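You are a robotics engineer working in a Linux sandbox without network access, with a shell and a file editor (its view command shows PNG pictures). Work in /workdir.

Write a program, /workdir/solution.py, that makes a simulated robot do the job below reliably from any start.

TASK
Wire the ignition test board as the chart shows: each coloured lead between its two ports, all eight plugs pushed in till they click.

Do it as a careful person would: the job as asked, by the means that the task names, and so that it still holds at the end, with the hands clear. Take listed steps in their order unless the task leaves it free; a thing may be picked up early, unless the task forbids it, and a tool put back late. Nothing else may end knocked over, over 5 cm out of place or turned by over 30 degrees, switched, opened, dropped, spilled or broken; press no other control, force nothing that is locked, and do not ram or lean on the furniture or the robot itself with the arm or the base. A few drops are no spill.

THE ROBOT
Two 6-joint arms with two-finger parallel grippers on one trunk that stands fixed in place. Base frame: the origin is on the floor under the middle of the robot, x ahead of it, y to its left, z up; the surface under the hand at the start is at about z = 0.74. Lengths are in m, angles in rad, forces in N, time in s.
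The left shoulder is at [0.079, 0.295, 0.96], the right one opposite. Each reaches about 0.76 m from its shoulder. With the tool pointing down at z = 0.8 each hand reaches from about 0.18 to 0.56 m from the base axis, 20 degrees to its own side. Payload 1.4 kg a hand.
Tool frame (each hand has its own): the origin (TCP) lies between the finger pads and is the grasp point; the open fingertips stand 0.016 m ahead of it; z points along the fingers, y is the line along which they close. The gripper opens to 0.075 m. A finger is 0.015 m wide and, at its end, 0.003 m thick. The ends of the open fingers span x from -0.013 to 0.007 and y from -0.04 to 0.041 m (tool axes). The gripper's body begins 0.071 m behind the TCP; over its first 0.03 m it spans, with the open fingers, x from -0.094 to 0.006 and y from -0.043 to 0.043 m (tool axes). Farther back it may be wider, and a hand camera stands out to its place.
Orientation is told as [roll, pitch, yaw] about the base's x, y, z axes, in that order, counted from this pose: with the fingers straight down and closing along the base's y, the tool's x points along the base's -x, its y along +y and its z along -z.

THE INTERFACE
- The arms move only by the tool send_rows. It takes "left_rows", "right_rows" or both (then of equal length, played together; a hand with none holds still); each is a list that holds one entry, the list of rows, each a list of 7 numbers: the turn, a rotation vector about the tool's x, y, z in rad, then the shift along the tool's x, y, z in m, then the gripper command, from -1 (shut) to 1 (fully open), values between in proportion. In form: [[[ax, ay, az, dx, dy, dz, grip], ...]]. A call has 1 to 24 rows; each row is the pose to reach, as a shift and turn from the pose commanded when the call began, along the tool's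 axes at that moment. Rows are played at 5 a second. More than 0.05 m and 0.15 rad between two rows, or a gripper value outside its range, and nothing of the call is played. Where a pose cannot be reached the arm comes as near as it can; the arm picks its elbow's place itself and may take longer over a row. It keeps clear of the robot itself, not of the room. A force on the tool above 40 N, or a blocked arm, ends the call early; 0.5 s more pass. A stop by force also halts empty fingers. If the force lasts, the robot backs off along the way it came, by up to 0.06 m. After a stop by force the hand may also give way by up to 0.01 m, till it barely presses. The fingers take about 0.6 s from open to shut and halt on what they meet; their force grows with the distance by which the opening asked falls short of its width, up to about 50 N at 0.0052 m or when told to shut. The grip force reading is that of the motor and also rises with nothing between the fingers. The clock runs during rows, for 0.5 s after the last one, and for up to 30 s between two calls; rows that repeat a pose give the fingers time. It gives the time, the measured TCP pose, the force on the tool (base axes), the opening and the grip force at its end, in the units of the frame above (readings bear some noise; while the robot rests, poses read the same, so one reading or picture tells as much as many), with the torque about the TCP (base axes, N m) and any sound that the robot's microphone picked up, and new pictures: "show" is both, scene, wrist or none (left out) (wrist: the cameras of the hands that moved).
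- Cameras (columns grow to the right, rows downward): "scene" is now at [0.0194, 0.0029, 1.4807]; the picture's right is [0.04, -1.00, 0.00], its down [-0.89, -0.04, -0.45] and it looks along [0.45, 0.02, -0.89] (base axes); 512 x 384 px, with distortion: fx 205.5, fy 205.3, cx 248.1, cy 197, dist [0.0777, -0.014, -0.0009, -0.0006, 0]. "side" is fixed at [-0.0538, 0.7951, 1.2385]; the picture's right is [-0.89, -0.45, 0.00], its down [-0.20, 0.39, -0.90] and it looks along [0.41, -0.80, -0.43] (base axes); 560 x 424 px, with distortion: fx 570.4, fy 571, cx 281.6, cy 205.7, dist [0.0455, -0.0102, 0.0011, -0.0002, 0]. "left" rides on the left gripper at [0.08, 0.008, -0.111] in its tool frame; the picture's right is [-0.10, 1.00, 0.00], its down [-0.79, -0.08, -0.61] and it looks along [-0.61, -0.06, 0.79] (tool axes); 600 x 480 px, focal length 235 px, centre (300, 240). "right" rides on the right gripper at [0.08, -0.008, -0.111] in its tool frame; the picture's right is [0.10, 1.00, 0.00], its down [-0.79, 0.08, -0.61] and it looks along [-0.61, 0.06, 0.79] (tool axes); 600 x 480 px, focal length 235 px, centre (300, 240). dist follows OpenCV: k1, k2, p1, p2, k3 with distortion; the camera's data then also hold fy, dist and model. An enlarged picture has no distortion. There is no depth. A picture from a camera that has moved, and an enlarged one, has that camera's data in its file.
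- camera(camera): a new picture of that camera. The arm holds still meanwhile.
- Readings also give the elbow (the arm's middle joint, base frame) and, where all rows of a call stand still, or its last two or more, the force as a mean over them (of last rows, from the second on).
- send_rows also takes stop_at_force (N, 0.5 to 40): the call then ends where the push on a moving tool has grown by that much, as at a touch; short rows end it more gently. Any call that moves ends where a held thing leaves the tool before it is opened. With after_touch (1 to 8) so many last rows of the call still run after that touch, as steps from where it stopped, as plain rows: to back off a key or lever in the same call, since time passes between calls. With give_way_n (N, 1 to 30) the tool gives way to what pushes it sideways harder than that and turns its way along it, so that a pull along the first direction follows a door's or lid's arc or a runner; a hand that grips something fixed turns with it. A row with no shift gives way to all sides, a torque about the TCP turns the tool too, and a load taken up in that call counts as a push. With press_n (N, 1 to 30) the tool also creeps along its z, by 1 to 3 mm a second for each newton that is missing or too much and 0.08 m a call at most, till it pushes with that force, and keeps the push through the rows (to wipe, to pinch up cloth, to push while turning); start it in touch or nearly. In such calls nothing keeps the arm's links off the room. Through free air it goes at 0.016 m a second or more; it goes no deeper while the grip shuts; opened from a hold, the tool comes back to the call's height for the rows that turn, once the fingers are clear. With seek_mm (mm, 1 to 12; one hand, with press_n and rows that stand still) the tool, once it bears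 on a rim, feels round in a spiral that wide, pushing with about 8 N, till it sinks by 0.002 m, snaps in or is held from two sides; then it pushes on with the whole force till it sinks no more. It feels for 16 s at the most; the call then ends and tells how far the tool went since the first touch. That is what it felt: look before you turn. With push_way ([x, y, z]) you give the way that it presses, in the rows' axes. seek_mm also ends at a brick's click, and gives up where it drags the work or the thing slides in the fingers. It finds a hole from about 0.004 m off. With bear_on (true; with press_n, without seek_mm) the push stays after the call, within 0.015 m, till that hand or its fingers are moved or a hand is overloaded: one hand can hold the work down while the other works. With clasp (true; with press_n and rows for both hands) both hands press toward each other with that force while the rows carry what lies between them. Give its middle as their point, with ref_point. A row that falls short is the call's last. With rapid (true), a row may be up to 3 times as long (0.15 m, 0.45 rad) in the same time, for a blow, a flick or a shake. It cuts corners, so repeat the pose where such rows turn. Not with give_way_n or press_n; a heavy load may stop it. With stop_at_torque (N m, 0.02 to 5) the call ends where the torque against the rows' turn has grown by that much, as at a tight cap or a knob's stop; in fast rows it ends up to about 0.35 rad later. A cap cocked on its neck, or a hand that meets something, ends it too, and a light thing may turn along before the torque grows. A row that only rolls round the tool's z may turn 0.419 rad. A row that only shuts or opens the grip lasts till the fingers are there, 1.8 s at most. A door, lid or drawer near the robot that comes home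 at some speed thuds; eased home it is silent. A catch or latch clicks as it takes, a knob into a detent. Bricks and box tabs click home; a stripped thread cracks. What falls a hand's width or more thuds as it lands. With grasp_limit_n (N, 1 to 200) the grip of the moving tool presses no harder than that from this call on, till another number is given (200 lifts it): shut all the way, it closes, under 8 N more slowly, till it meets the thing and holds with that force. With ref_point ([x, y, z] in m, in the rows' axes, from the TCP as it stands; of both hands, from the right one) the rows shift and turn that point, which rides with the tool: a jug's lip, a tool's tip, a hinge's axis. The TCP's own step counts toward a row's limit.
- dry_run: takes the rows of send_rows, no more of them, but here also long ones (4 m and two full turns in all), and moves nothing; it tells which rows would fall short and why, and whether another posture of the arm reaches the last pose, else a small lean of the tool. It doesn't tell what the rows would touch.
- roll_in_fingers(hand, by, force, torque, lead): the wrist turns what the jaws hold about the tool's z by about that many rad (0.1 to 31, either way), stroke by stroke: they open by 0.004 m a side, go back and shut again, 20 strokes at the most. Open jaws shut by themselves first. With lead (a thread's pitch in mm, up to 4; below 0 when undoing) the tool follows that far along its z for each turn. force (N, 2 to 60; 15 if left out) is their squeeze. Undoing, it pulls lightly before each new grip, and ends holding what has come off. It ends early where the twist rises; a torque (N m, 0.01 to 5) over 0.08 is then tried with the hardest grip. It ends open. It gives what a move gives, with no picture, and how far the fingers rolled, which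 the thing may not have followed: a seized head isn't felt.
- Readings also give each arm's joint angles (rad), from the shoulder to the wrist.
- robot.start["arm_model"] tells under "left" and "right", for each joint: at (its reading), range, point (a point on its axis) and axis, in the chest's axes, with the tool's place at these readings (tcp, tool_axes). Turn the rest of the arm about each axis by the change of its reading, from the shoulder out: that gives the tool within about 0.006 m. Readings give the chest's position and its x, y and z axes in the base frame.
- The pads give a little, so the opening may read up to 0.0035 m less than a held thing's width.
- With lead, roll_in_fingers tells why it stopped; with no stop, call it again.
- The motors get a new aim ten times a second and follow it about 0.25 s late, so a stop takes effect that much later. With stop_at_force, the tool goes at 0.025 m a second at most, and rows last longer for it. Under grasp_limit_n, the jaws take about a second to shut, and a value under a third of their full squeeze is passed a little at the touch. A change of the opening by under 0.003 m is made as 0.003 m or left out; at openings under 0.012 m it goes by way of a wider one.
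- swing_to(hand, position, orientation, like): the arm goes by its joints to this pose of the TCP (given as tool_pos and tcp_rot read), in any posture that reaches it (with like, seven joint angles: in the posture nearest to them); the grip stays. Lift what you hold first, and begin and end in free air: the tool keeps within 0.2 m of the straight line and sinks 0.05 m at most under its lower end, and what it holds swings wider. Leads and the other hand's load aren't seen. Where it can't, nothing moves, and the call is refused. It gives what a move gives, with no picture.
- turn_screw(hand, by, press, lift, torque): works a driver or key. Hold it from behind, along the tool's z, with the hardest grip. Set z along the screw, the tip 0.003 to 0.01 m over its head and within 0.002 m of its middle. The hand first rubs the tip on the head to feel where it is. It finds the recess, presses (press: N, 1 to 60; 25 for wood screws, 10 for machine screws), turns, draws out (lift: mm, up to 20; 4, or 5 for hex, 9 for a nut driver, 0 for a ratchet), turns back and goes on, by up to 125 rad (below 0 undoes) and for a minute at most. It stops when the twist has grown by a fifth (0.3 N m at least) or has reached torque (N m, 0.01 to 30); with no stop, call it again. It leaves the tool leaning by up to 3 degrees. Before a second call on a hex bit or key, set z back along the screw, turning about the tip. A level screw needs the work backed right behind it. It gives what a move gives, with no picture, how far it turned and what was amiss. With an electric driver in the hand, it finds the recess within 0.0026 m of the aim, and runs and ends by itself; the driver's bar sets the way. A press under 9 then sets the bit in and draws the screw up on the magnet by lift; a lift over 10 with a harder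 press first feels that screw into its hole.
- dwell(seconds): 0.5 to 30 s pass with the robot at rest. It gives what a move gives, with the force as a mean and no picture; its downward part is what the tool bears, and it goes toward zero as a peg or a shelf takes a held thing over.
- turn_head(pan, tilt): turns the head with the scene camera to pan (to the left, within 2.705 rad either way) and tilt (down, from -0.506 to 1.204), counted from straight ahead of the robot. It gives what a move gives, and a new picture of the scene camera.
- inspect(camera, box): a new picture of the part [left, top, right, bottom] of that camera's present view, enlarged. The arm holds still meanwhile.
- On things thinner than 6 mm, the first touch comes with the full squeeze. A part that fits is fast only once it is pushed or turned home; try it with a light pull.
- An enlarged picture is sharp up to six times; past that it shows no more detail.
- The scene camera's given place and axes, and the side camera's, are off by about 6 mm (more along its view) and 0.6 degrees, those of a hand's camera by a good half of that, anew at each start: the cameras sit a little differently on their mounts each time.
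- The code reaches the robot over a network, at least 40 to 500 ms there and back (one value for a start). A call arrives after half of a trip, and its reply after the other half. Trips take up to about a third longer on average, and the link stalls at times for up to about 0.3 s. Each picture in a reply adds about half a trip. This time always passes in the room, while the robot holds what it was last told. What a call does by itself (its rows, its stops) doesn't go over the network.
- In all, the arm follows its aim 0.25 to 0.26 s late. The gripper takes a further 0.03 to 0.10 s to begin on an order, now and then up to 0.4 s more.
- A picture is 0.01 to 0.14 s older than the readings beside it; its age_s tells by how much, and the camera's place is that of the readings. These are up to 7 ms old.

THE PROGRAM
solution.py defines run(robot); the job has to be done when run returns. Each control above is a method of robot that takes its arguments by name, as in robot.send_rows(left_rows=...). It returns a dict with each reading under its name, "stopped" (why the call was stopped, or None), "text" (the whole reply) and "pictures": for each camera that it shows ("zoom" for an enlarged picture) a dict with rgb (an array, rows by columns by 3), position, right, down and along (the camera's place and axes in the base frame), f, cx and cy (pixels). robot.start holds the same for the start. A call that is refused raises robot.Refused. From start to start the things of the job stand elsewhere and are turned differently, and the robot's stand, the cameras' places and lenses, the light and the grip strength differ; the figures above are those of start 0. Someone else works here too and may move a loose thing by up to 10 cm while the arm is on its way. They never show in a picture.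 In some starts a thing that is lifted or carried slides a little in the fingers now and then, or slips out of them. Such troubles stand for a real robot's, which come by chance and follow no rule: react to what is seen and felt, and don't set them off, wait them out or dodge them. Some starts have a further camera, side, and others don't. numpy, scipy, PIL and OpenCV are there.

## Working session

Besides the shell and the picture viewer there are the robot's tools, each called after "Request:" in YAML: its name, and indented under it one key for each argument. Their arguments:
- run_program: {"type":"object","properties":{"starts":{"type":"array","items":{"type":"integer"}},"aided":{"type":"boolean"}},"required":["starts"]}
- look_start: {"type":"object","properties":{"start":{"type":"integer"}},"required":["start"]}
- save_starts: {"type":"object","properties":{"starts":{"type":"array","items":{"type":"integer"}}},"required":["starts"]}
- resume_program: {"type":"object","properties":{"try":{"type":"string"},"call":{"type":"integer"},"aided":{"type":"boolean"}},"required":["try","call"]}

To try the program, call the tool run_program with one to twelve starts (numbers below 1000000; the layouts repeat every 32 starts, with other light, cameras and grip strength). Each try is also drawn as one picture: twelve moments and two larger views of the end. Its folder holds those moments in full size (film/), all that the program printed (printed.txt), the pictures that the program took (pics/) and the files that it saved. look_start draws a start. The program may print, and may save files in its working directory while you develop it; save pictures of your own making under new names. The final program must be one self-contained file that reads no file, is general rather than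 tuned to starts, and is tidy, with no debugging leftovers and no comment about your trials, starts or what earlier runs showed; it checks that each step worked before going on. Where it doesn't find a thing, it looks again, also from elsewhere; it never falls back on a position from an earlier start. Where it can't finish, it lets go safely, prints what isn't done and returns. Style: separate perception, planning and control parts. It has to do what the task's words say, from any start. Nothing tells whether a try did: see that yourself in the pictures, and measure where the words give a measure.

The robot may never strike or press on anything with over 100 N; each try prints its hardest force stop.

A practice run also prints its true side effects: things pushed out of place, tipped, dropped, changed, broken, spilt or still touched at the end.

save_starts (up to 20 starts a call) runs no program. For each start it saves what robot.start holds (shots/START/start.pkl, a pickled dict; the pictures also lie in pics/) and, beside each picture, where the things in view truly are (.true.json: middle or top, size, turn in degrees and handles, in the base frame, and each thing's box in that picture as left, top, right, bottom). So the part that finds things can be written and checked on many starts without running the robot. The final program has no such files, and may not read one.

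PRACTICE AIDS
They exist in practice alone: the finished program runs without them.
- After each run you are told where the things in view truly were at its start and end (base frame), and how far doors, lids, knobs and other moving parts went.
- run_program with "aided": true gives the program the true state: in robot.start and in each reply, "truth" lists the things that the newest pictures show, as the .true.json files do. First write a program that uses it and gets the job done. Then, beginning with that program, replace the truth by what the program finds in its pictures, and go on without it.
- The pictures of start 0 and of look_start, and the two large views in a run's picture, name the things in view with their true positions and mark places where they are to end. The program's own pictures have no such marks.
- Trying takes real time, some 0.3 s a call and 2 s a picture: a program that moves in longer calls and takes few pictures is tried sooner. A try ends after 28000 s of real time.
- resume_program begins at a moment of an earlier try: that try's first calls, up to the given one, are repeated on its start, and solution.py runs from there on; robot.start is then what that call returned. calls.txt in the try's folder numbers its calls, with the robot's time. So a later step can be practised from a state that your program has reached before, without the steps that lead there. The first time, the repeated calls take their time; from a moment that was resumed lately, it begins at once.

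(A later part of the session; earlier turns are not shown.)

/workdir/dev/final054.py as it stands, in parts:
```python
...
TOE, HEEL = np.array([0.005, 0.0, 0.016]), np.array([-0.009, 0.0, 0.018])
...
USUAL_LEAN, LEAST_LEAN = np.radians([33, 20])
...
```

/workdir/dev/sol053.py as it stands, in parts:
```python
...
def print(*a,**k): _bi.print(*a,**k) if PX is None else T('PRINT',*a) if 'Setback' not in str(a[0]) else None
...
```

```bash
cd /workdir; grep -h " held out" runs/04[67]_*/trace.txt runs/05[23]_*/trace.txt | sed 's/.*deep\([-0-9.]*\) .*/\1/' | python3 -c "
import sys,numpy as np; a=np.array([float(x) for x in sys.stdin]); print(len(a),np.percentile(a,[0.5,1,2,5,50,95,99.5]))"; grep " held out[0-9.]* deep\(-[0-9.]*\|0\.[0-5]\) " runs/04[67]_*/trace.txt runs/05[23]_*/trace.txt | cut -c6-120; sed -n 1,6p solution.py
```

```text
2139 [-1.    -0.7   -0.3    0.8    4.     7.5    9.431]
046_start33/trace.txt:366  held out13.3 deep-0.1 y-0.2 lean26.4 yaw0.2 sh0.85 w9.9 truth-err[2.5 -0.8 -0.9] dip89
046_start33/trace.txt:371  held out13.3 deep-0.7 y-0.1 lean26.0 yaw0.3 sh0.80 w9.9 truth-err[3.1 -0.8 -0.3] dip88
046_start33/trace.txt:376  held out13.3 deep-0.8 y-0.1 lean26.4 yaw0.3 sh0.73 w9.6 truth-err[3.0 -0.5 -0.3] dip88
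046_start33/trace.txt:379  held out13.3 deep-0.6 y-0.1 lean26.4 yaw0.3 sh0.77 w9.6 truth-err[3.0 -1.1 -0.1] dip88
046_start33/trace.txt:380  held out13.3 deep-0.6 y-0.1 lean26.1 yaw0.4 sh0.76 w9.6 truth-err[3.0 -1.1 -1.1] dip88
046_start33/trace.txt:385  held out13.3 deep-0.4 y-0.1 lean26.3 yaw1.0 sh0.81 w9.9 truth-err[2.1 -0.2 0.1] dip87
046_start33/trace.txt:388  held out13.3 deep-0.4 y-0.1 lean26.4 yaw1.0 sh0.79 w9.9 truth-err[2.2 -0.3 -0.7] dip87
046_start33/trace.txt:391  held out13.3 deep-0.3 y-0.1 lean26.5 yaw1.0 sh0.80 w9.9 truth-err[2.2 -0.7 -0.2] dip87
046_start33/trace.txt:396  held out13.2 deep-0.6 y-0.1 lean25.9 yaw1.1 sh0.68 w9.9 truth-err[2.7 -0.7 -0.4] dip88
046_start52/trace.txt:283  held out11.6 deep-0.7 y-0.7 lean25.2 yaw0.5 sh0.80 w10.2 truth-err[3.1 -2.0 -1.1] dip89
046_start52/trace.txt:288  held out11.7 deep-1.0 y-0.7 lean26.6 yaw0.5 sh0.82 w10.2 truth-err[3.6 -0.7 -0.5] dip89
046_start52/trace.txt:291  held out11.6 deep-1.5 y-0.8 lean26.4 yaw0.5 sh0.83 w10.2 truth-err[4.3 -1.4 0.0] dip89
046_start52/trace.txt:298  held out12.0 deep-1.6 y-0.8 lean27.8 yaw0.4 sh0.79 w9.9 truth-err[4.7 -0.9 0.2] dip89
046_start52/trace.txt:301  held out11.7 deep-1.6 y-0.8 lean26.5 yaw0.6 sh0.82 w10.2 truth-err[4.1 -1.2 -0.8] dip88
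046_start52/trace.txt:304  held out11.7 deep-1.1 y-0.7 lean26.8 yaw0.7 sh0.79 w10.2 truth-err[4.1 -0.9 0.2] dip88
046_start52/trace.txt:309  held out11.9 deep-1.3 y-0.7 lean27.5 yaw0.8 sh0.78 w10.2 truth-err[4.2 -1.0 0.0] dip88
046_start52/trace.txt:312  held out11.9 deep-1.9 y-0.8 lean27.4 yaw0.9 sh0.79 w10.2 truth-err[5.0 -1.8 -0.4] dip88
046_start52/trace.txt:319  held out11.8 deep-1.4 y-0.7 lean25.4 yaw1.0 sh0.77 w10.2 truth-err[3.3 -0.9 -0.1] dip89
046_start52/trace.txt:324  held out11.8 deep-0.6 y-0.7 lean27.1 yaw0.9 sh0.80 w10.2 truth-err[3.6 -1.9 0.4] dip89
046_start52/trace.txt:329  held out11.9 deep-1.1 y-0.7 lean26.3 yaw1.1 sh0.74 w10.2 truth-err[3.5 -1.0 -1.5] dip89
046_start52/trace.txt:333  held out11.8 deep-0.9 y-0.7 lean26.8 yaw1.0 sh0.57 w10.2 truth-err[3.7 -0.5 -0.5] dip88
046_start52/trace.txt:551  held out12.7 deep0.5 y-0.7 lean27.5 yaw0.8 sh0.80 w9.9 truth-err[1.8 -0.3 -0.9] dip89
046_start52/trace.txt:556  held out12.8 deep0.1 y-0.8 lean27.4 yaw0.7 sh0.59 w9.9 truth-err[1.9 -0.7 -0.3] dip88
046_start57/trace.txt:413  held out12.2 deep0.2 y-0.2 lean27.7 yaw0.3 sh0.82 w10.2 truth-err[2.0 -1.0 -0.6] dip87
046_start57/trace.txt:418  held out12.2 deep-0.2 y-0.1 lean27.2 yaw0.4 sh0.76 w9.9 truth-err[2.0 -0.3 -1.0] dip87
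046_start63/trace.txt:258  held out11.1 deep0.2 y-0.1 lean25.3 yaw-1.1 sh0.88 w10.1 truth-err[1.9 -0.7 -0.7] dip87
046_start63/trace.txt:263  held out11.0 deep-0.9 y-0.2 lean23.2 yaw-0.6 sh0.82 w10.1 truth-err[1.6 -0.5 -0.0] dip89
046_start63/trace.txt:268  held out11.0 deep-0.7 y-0.1 lean24.6 yaw-0.4 sh0.76 w10.1 truth-err[1.1 -0.5 -0.1] dip89
046_start63/trace.txt:272  held out11.5 deep-0.9 y-0.1 lean27.5 yaw0.1 sh0.58 w10.1 truth-err[1.3 -0.5 -0.4] dip86
046_start63/trace.txt:276  held out11.4 deep-1.0 y-0.1 lean27.2 yaw0.1 sh0.57 w10.1 truth-err[1.6 -0.5 -0.6] dip87
047_start94/trace.txt:289  held out10.5 deep0.4 y0.2 lean24.9 yaw0.5 sh0.83 w10.2 truth-err[2.3 -0.1 0.3] dip89
047_start94/trace.txt:300  held out10.4 deep0.0 y0.2 lean24.5 yaw0.5 sh0.82 w10.1 truth-err[2.7 0.2 -0.8] dip90
047_start94/trace.txt:305  held out10.4 deep-0.1 y0.2 lean24.5 yaw0.5 sh0.79 w10.1 truth-err[3.1 0.2 -0.7] dip89
047_start94/trace.txt:308  held out10.4 deep0.0 y0.2 lean24.2 yaw0.5 sh0.84 w10.1 truth-err[2.9 0.2 -0.7] dip89
047_start94/trace.txt:309  held out10.4 deep-0.1 y0.2 lean24.4 yaw0.5 sh0.84 w10.1 truth-err[3.0 0.2 -0.7] dip89
047_start94/trace.txt:314  held out10.4 deep-0.3 y0.2 lean24.4 yaw0.5 sh0.81 w10.0 truth-err[2.7 1.5 0.0] dip89
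047_start94/trace.txt:317  held out10.5 deep-0.1 y0.2 lean24.5 yaw0.5 sh0.80 w10.0 truth-err[2.9 0.2 -0.2] dip89
047_start94/trace.txt:320  held out10.3 deep0.0 y0.2 lean23.8 yaw0.5 sh0.82 w10.0 truth-err[2.8 -0.5 -0.2] dip89
047_start94/trace.txt:325  held out10.3 deep0.0 y0.2 lean23.9 yaw0.5 sh0.74 w10.0 truth-err[2.0 0.5 -0.2] dip89
047_start94/trace.txt:329  held out10.5 deep0.5 y0.1 lean24.6 yaw0.4 sh0.48 w10.1 truth-err[1.9 0.1 -1.0] dip88
052_start121/trace.txt:367  held out13.2 deep-0.1 y-0.1 lean29.9 yaw1.2 sh0.83 w10.1 truth-err[2.0 -0.5 -0.1] dip89
052_start121/trace.txt:374  held out13.2 deep-0.4 y-0.1 lean29.4 yaw1.1 sh0.83 w10.1 truth-err[3.1 0.3 -0.3] dip89
052_start121/trace.txt:379  held out13.2 deep-0.2 y-0.1 lean29.6 yaw0.9 sh0.77 w10.1 truth-err[1.7 -0.3 -0.3] dip89
052_start124/trace.txt:290  held out14.7 deep0.5 y-0.3 lean24.6 yaw-0.1 sh0.86 w10.5 truth-err[2.1 -0.0 -0.7] dip89
052_start124/trace.txt:295  held out14.7 deep0.4 y-0.3 lean24.6 yaw0.1 sh0.84 w10.1 truth-err[2.0 -0.3 -0.3] dip89
052_start124/trace.txt:298  held out14.7 deep0.3 y-0.3 lean24.6 yaw0.1 sh0.85 w10.1 truth-err[2.8 -0.3 -0.1] dip89
052_start124/trace.txt:305  held out14.6 deep0.1 y-0.3 lean24.2 yaw0.3 sh0.81 w10.1 truth-err[1.9 -0.3 -0.4] dip88
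052_start124/trace.txt:310  held out14.6 deep0.1 y-0.3 lean24.2 yaw0.4 sh0.70 w10.1 truth-err[3.0 -0.6 -0.6] dip88
052_start126/trace.txt:343  held out11.3 deep0.5 y0.3 lean25.7 yaw-0.4 sh0.77 w10.1 truth-err[2.8 -0.3 -0.2] dip89
052_start126/trace.txt:346  held out11.2 deep0.2 y0.3 lean25.6 yaw-0.3 sh0.81 w10.1 truth-err[2.6 0.4 -1.1] dip89
052_start126/trace.txt:353  held out11.2 deep0.3 y0.3 lean25.4 yaw-0.3 sh0.81 w10.1 truth-err[2.8 0.5 -0.3] dip89
052_start126/trace.txt:358  held out11.1 deep0.2 y0.3 lean24.9 yaw-0.3 sh0.81 w10.1 truth-err[3.2 0.7 -0.9] dip89
052_start126/trace.txt:361  held out10.9 deep0.0 y0.3 lean24.2 yaw-0.3 sh0.75 w10.1 truth-err[2.9 0.6 0.0] dip89
052_start126/trace.txt:364  held out11.0 deep-0.0 y0.3 lean22.7 yaw-0.4 sh0.81 w10.1 truth-err[1.6 1.7 -0.8] dip89
052_start336/trace.txt:106  held out11.7 deep0.3 y0.2 lean26.9 yaw-0.5 sh0.85 w10.4 truth-err[3.1 0.0 -0.9] dip88
052_start336/trace.txt:111  held out11.5 deep-0.1 y0.2 lean25.5 yaw-0.6 sh0.82 w10.4 truth-err[3.4 0.4 -0.7] dip89
052_start336/trace.txt:116  held out11.5 deep-0.3 y0.3 lean25.3 yaw-0.5 sh0.71 w10.4 truth-err[2.6 0.6 -0.5] dip89
052_start336/trace.txt:120  held out11.9 deep-0.4 y0.2 lean28.6 yaw-0.4 sh0.57 w10.1 truth-err[4.0 0.5 -0.3] dip87
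053_start139/trace.txt:305  held out11.7 deep-0.3 y0.2 lean33.7 yaw0.1 sh0.70 w10.0 truth-err[1.4 -0.5 -0.7] dip73
053_start139/trace.txt:308  held out12.6 deep-0.3 y0.2 lean37.5 yaw0.3 sh0.76 w10.0 truth-err[1.7 1.1 -1.0] dip73
053_start139/trace.txt:313  held out12.6 deep0.4 y0.2 lean37.6 yaw0.3 sh0.72 w10.0 truth-err[0.9 -0.4 -0.4] dip83
053_start139/trace.txt:330  held out11.7 deep0.5 y0.2 lean32.7 yaw0.1 sh0.77 w10.0 truth-err[0.2 0.4 -0.7] dip77
053_start139/trace.txt:335  held out11.7 deep-0.2 y0.2 lean33.6 yaw0.0 sh0.72 w10.0 truth-err[1.2 -0.4 -1.3] dip77
053_start139/trace.txt:338  held out11.9 deep-0.2 y0.2 lean34.5 yaw0.0 sh0.77 w10.0 truth-err[0.9 -0.2 -0.7] dip77
053_start139/trace.txt:345  held out11.8 deep-0.1 y0.2 lean34.1 yaw-0.0 sh0.72 w10.0 truth-err[0.6 0.0 -0.2] dip79
053_start139/trace.txt:350  held out11.8 deep-0.3 y0.2 lean33.7 yaw-0.0 sh0.72 w10.0 truth-err[0.5 0.3 -0.8] dip79
053_start139/trace.txt:353  held out11.6 deep-0.9 y0.2 lean33.7 yaw-0.0 sh0.77 w10.0 truth-err[1.6 -0.6 -0.1] dip79
053_start139/trace.txt:358  held out11.8 deep-0.3 y0.2 lean33.7 yaw-0.0 sh0.72 w10.0 truth-err[0.8 0.1 -0.9] dip79
053_start139/trace.txt:363  held out11.7 deep-0.0 y0.2 lean33.6 yaw-0.0 sh0.67 w10.0 truth-err[0.3 -0.3 -0.6] dip80
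053_start139/trace.txt:367  held out11.7 deep0.0 y0.2 lean33.4 yaw0.0 sh0.66 w10.0 truth-err[0.6 0.0 -1.0] dip80
053_start139/trace.txt:371  held out11.7 deep0.0 y0.2 lean33.3 yaw0.1 sh0.62 w10.0 truth-err[0.6 -0.0 -0.5] dip80
053_start142/trace.txt:298  held out12.4 deep0.2 y0.3 lean25.7 yaw0.5 sh0.83 w10.3 truth-err[2.9 0.7 -0.4] dip89
053_start142/trace.txt:305  held out12.3 deep-0.5 y0.4 lean25.0 yaw0.2 sh0.82 w10.3 truth-err[3.3 0.4 -0.6] dip89
053_start142/trace.txt:310  held out12.2 deep-0.6 y0.4 lean24.9 yaw0.2 sh0.80 w10.3 truth-err[3.7 0.4 -0.3] dip88
053_start142/trace.txt:313  held out12.3 deep-0.5 y0.4 lean25.2 yaw0.1 sh0.81 w10.3 truth-err[3.0 1.0 -0.4] dip88
053_start142/trace.txt:314  held out12.2 deep-0.6 y0.4 lean24.9 yaw0.1 sh0.78 w10.3 truth-err[3.2 1.5 0.3] dip88
053_start142/trace.txt:319  held out12.3 deep-0.3 y0.4 lean25.2 yaw0.1 sh0.82 w10.3 truth-err[3.2 1.2 0.1] dip88
053_start142/trace.txt:322  held out12.3 deep-0.4 y0.4 lean25.2 yaw0.0 sh0.83 w10.3 truth-err[3.1 0.3 -0.4] dip88
053_start142/trace.txt:327  held out12.3 deep-0.5 y0.4 lean25.2 yaw0.0 sh0.77 w10.3 truth-err[3.7 0.4 -0.4] dip88
053_start142/trace.txt:332  held out12.3 deep-0.4 y0.4 lean25.3 yaw-0.0 sh0.76 w10.3 truth-err[3.9 0.1 -0.9] dip88
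053_start142/trace.txt:336  held out12.3 deep-0.6 y0.4 lean25.0 yaw-0.1 sh0.57 w10.3 truth-err[3.4 0.4 -0.9] dip87
053_start142/trace.txt:340  held out12.7 deep-0.0 y0.3 lean26.5 yaw-0.1 sh0.46 w10.3 truth-err[3.1 0.6 -0.6] dip87
053_start145/trace.txt: 83  held out12.1 deep0.0 y0.2 lean24.5 yaw0.2 sh0.83 w9.9 truth-err[2.6 0.4 0.0] dip89
053_start145/trace.txt: 88  held out12.1 deep-0.1 y0.2 lean24.6 yaw0.2 sh0.75 w9.9 truth-err[2.4 0.8 -0.2] dip89
053_start145/trace.txt:233  held out10.3 deep-0.1 y0.2 lean24.7 yaw-0.7 sh0.55 w10.6 truth-err[0.0 0.7 -0.0] dip68
053_start145/trace.txt:238  held out11.3 deep-1.0 y0.2 lean30.0 yaw-0.6 sh0.67 w10.6 truth-err[2.2 -0.9 -0.7] dip68
053_start145/trace.txt:243  held out11.6 deep-0.9 y0.2 lean31.9 yaw-0.6 sh0.68 w10.6 truth-err[2.2 -1.0 -0.3] dip75
053_start145/trace.txt:244  held out11.8 deep-1.0 y0.2 lean32.7 yaw-0.6 sh0.70 w10.6 truth-err[2.5 -1.1 -0.3] dip75
053_start145/trace.txt:249  held out11.8 deep-0.9 y0.2 lean32.7 yaw-0.6 sh0.66 w10.6 truth-err[2.6 -0.9 -0.1] dip75
053_start145/trace.txt:253  held out12.4 deep-0.8 y0.2 lean35.7 yaw-0.5 sh0.67 w10.6 truth-err[2.3 -1.0 -0.8] dip74
053_start145/trace.txt:257  held out13.8 deep0.1 y0.2 lean42.3 yaw-0.3 sh0.67 w10.2 truth-err[3.3 -1.5 -0.5] dip74
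053_start145/trace.txt:455  held out11.8 deep0.3 y0.1 lean28.5 yaw0.0 sh0.81 w10.2 truth-err[2.5 0.2 -0.8] dip89
053_start145/trace.txt:460  held out11.9 deep0.4 y0.1 lean28.6 yaw-0.1 sh0.73 w9.9 truth-err[2.1 0.7 -0.4] dip89
053_start148/trace.txt:111  held out13.8 deep-0.1 y0.3 lean30.4 yaw0.4 sh0.83 w10.0 truth-err[1.4 -0.0 -0.5] dip89
053_start148/trace.txt:116  held out14.0 deep-0.7 y0.3 lean31.4 yaw0.4 sh0.69 w10.0 truth-err[2.7 -0.2 -0.8] dip90
"""Wire the ignition test board as its chart shows.

The head camera reads the chart and finds the board and the leads.  One plug at a time
is then taken under the eye of a hand camera, stood upright over its port, steered into
the hole by the board's printing and pushed straight down till it clicks.
"""
```

```bash
cd /workdir; grep -n "camera_side > 0.0005" -B8 -A4 src/f_job.py; cat dev/build.sh
```

```text
240-        if share < 0.3:
241-            raise Setback("the plug is not to be seen in the hand")
242-        self.held = held
243-        return np.linalg.norm(held.tip - before.tip)
244-
245-    def fit_to_seat(self):
246-        held = self.held
247-        return (LEAST_LEAN < held.lean < 1.05 and 0.004 < (held.face - TOE) @ held.axis < 0.019
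248:                and (held.face - HEEL) @ held.camera_side > 0.0005)
249-
250-    # ---- Seating it ------------------------------------------------------------------
251-
252-    def locate(self, rough=False):
#!/bin/bash
# build.sh final | build.sh dev [RESUME] [LIMIT]
cd /workdir
if [ "$1" = final ]; then cat src/*.py > solution.py; else
(cat src/*.py; echo; echo "RESUME=${2:-None}; LIMIT=${3:-10**9}"; cat dev/harness.py) > solution.py; fi
python3 -c "import ast;ast.parse(open('/workdir/solution.py').read())"
```

```bash
cd /workdir; python3 - <<'E'
import re
p='src/f_job.py'
s=open(p).read()
a='''        return (LEAST_LEAN < held.lean < 1.05 and 0.004 < (held.face - TOE) @ held.axis < 0.019
                and (held.face - HEEL) @ held.camera_side > 0.0005)
'''
b='''        return LEAST_LEAN < held.lean < 1.05 and 0.004 < (held.face - TOE) @ held.axis < 0.019
'''
assert a in s
open(p,'w').write(s.replace(a,b))
E
grep -n "HEEL" src/*.py; dev/build.sh final; python3 dev/lint.py; wc solution.py; cp solution.py dev/final054.py; diff <(head -n $(wc -l < solution.py) dev/sol053.py) solution.py
```

```text
src/a_head.py:38:TOE, HEEL = np.array([0.005, 0.0, 0.016]), np.array([-0.009, 0.0, 0.018])
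src/a_head.py:40:GRIP_BEHIND_FACE, FACE_BEYOND_TOE, AXIS_WITHIN_HEEL = 0.017, 0.0113, 0.0059
src/a_head.py:148:    return Plug(axis * (TOE @ axis + out) + side * (min(HEEL @ side, TOE @ side) + AXIS_WITHIN_HEEL), axis)
src/c_plug.py:251:    clearance = zone[..., 2] - AXIS_WITHIN_HEEL - TABLE_Z
src/d_plan.py:113:    [HEEL + share * (np.array([-0.094, 0, -0.046]) - HEEL) + [0, side * (0.012 + 0.031 * share), 0]
src/d_plan.py:130:    allowance = 0.045 * np.maximum(HEEL[0] - FINGER_EDGES[:, 0], 0) + board.obstacles(edges, 0.006)
undefined set()
unused set()
long [] 2022
 2021 11685 98037 solution.py
1524c1524,1527
<         """How deep the held plug's pin is in its hole; zero if it is elsewhere."""
---
>         """How deep the held plug's pin is in its hole; zero if it is elsewhere.
> 
>         The push that makes it click may also shift it in the fingers.
>         """
1526c1529
<         return max(-offset[2], 0.0) if np.linalg.norm(offset[:2]) < 0.005 else 0.0
---
>         return max(-offset[2], 0.0) if np.linalg.norm(offset[:2]) < (0.015 if self.clicked else 0.005) else 0.0
2019,2021d2021
< 
< RESUME=None; LIMIT=1200
< 
```

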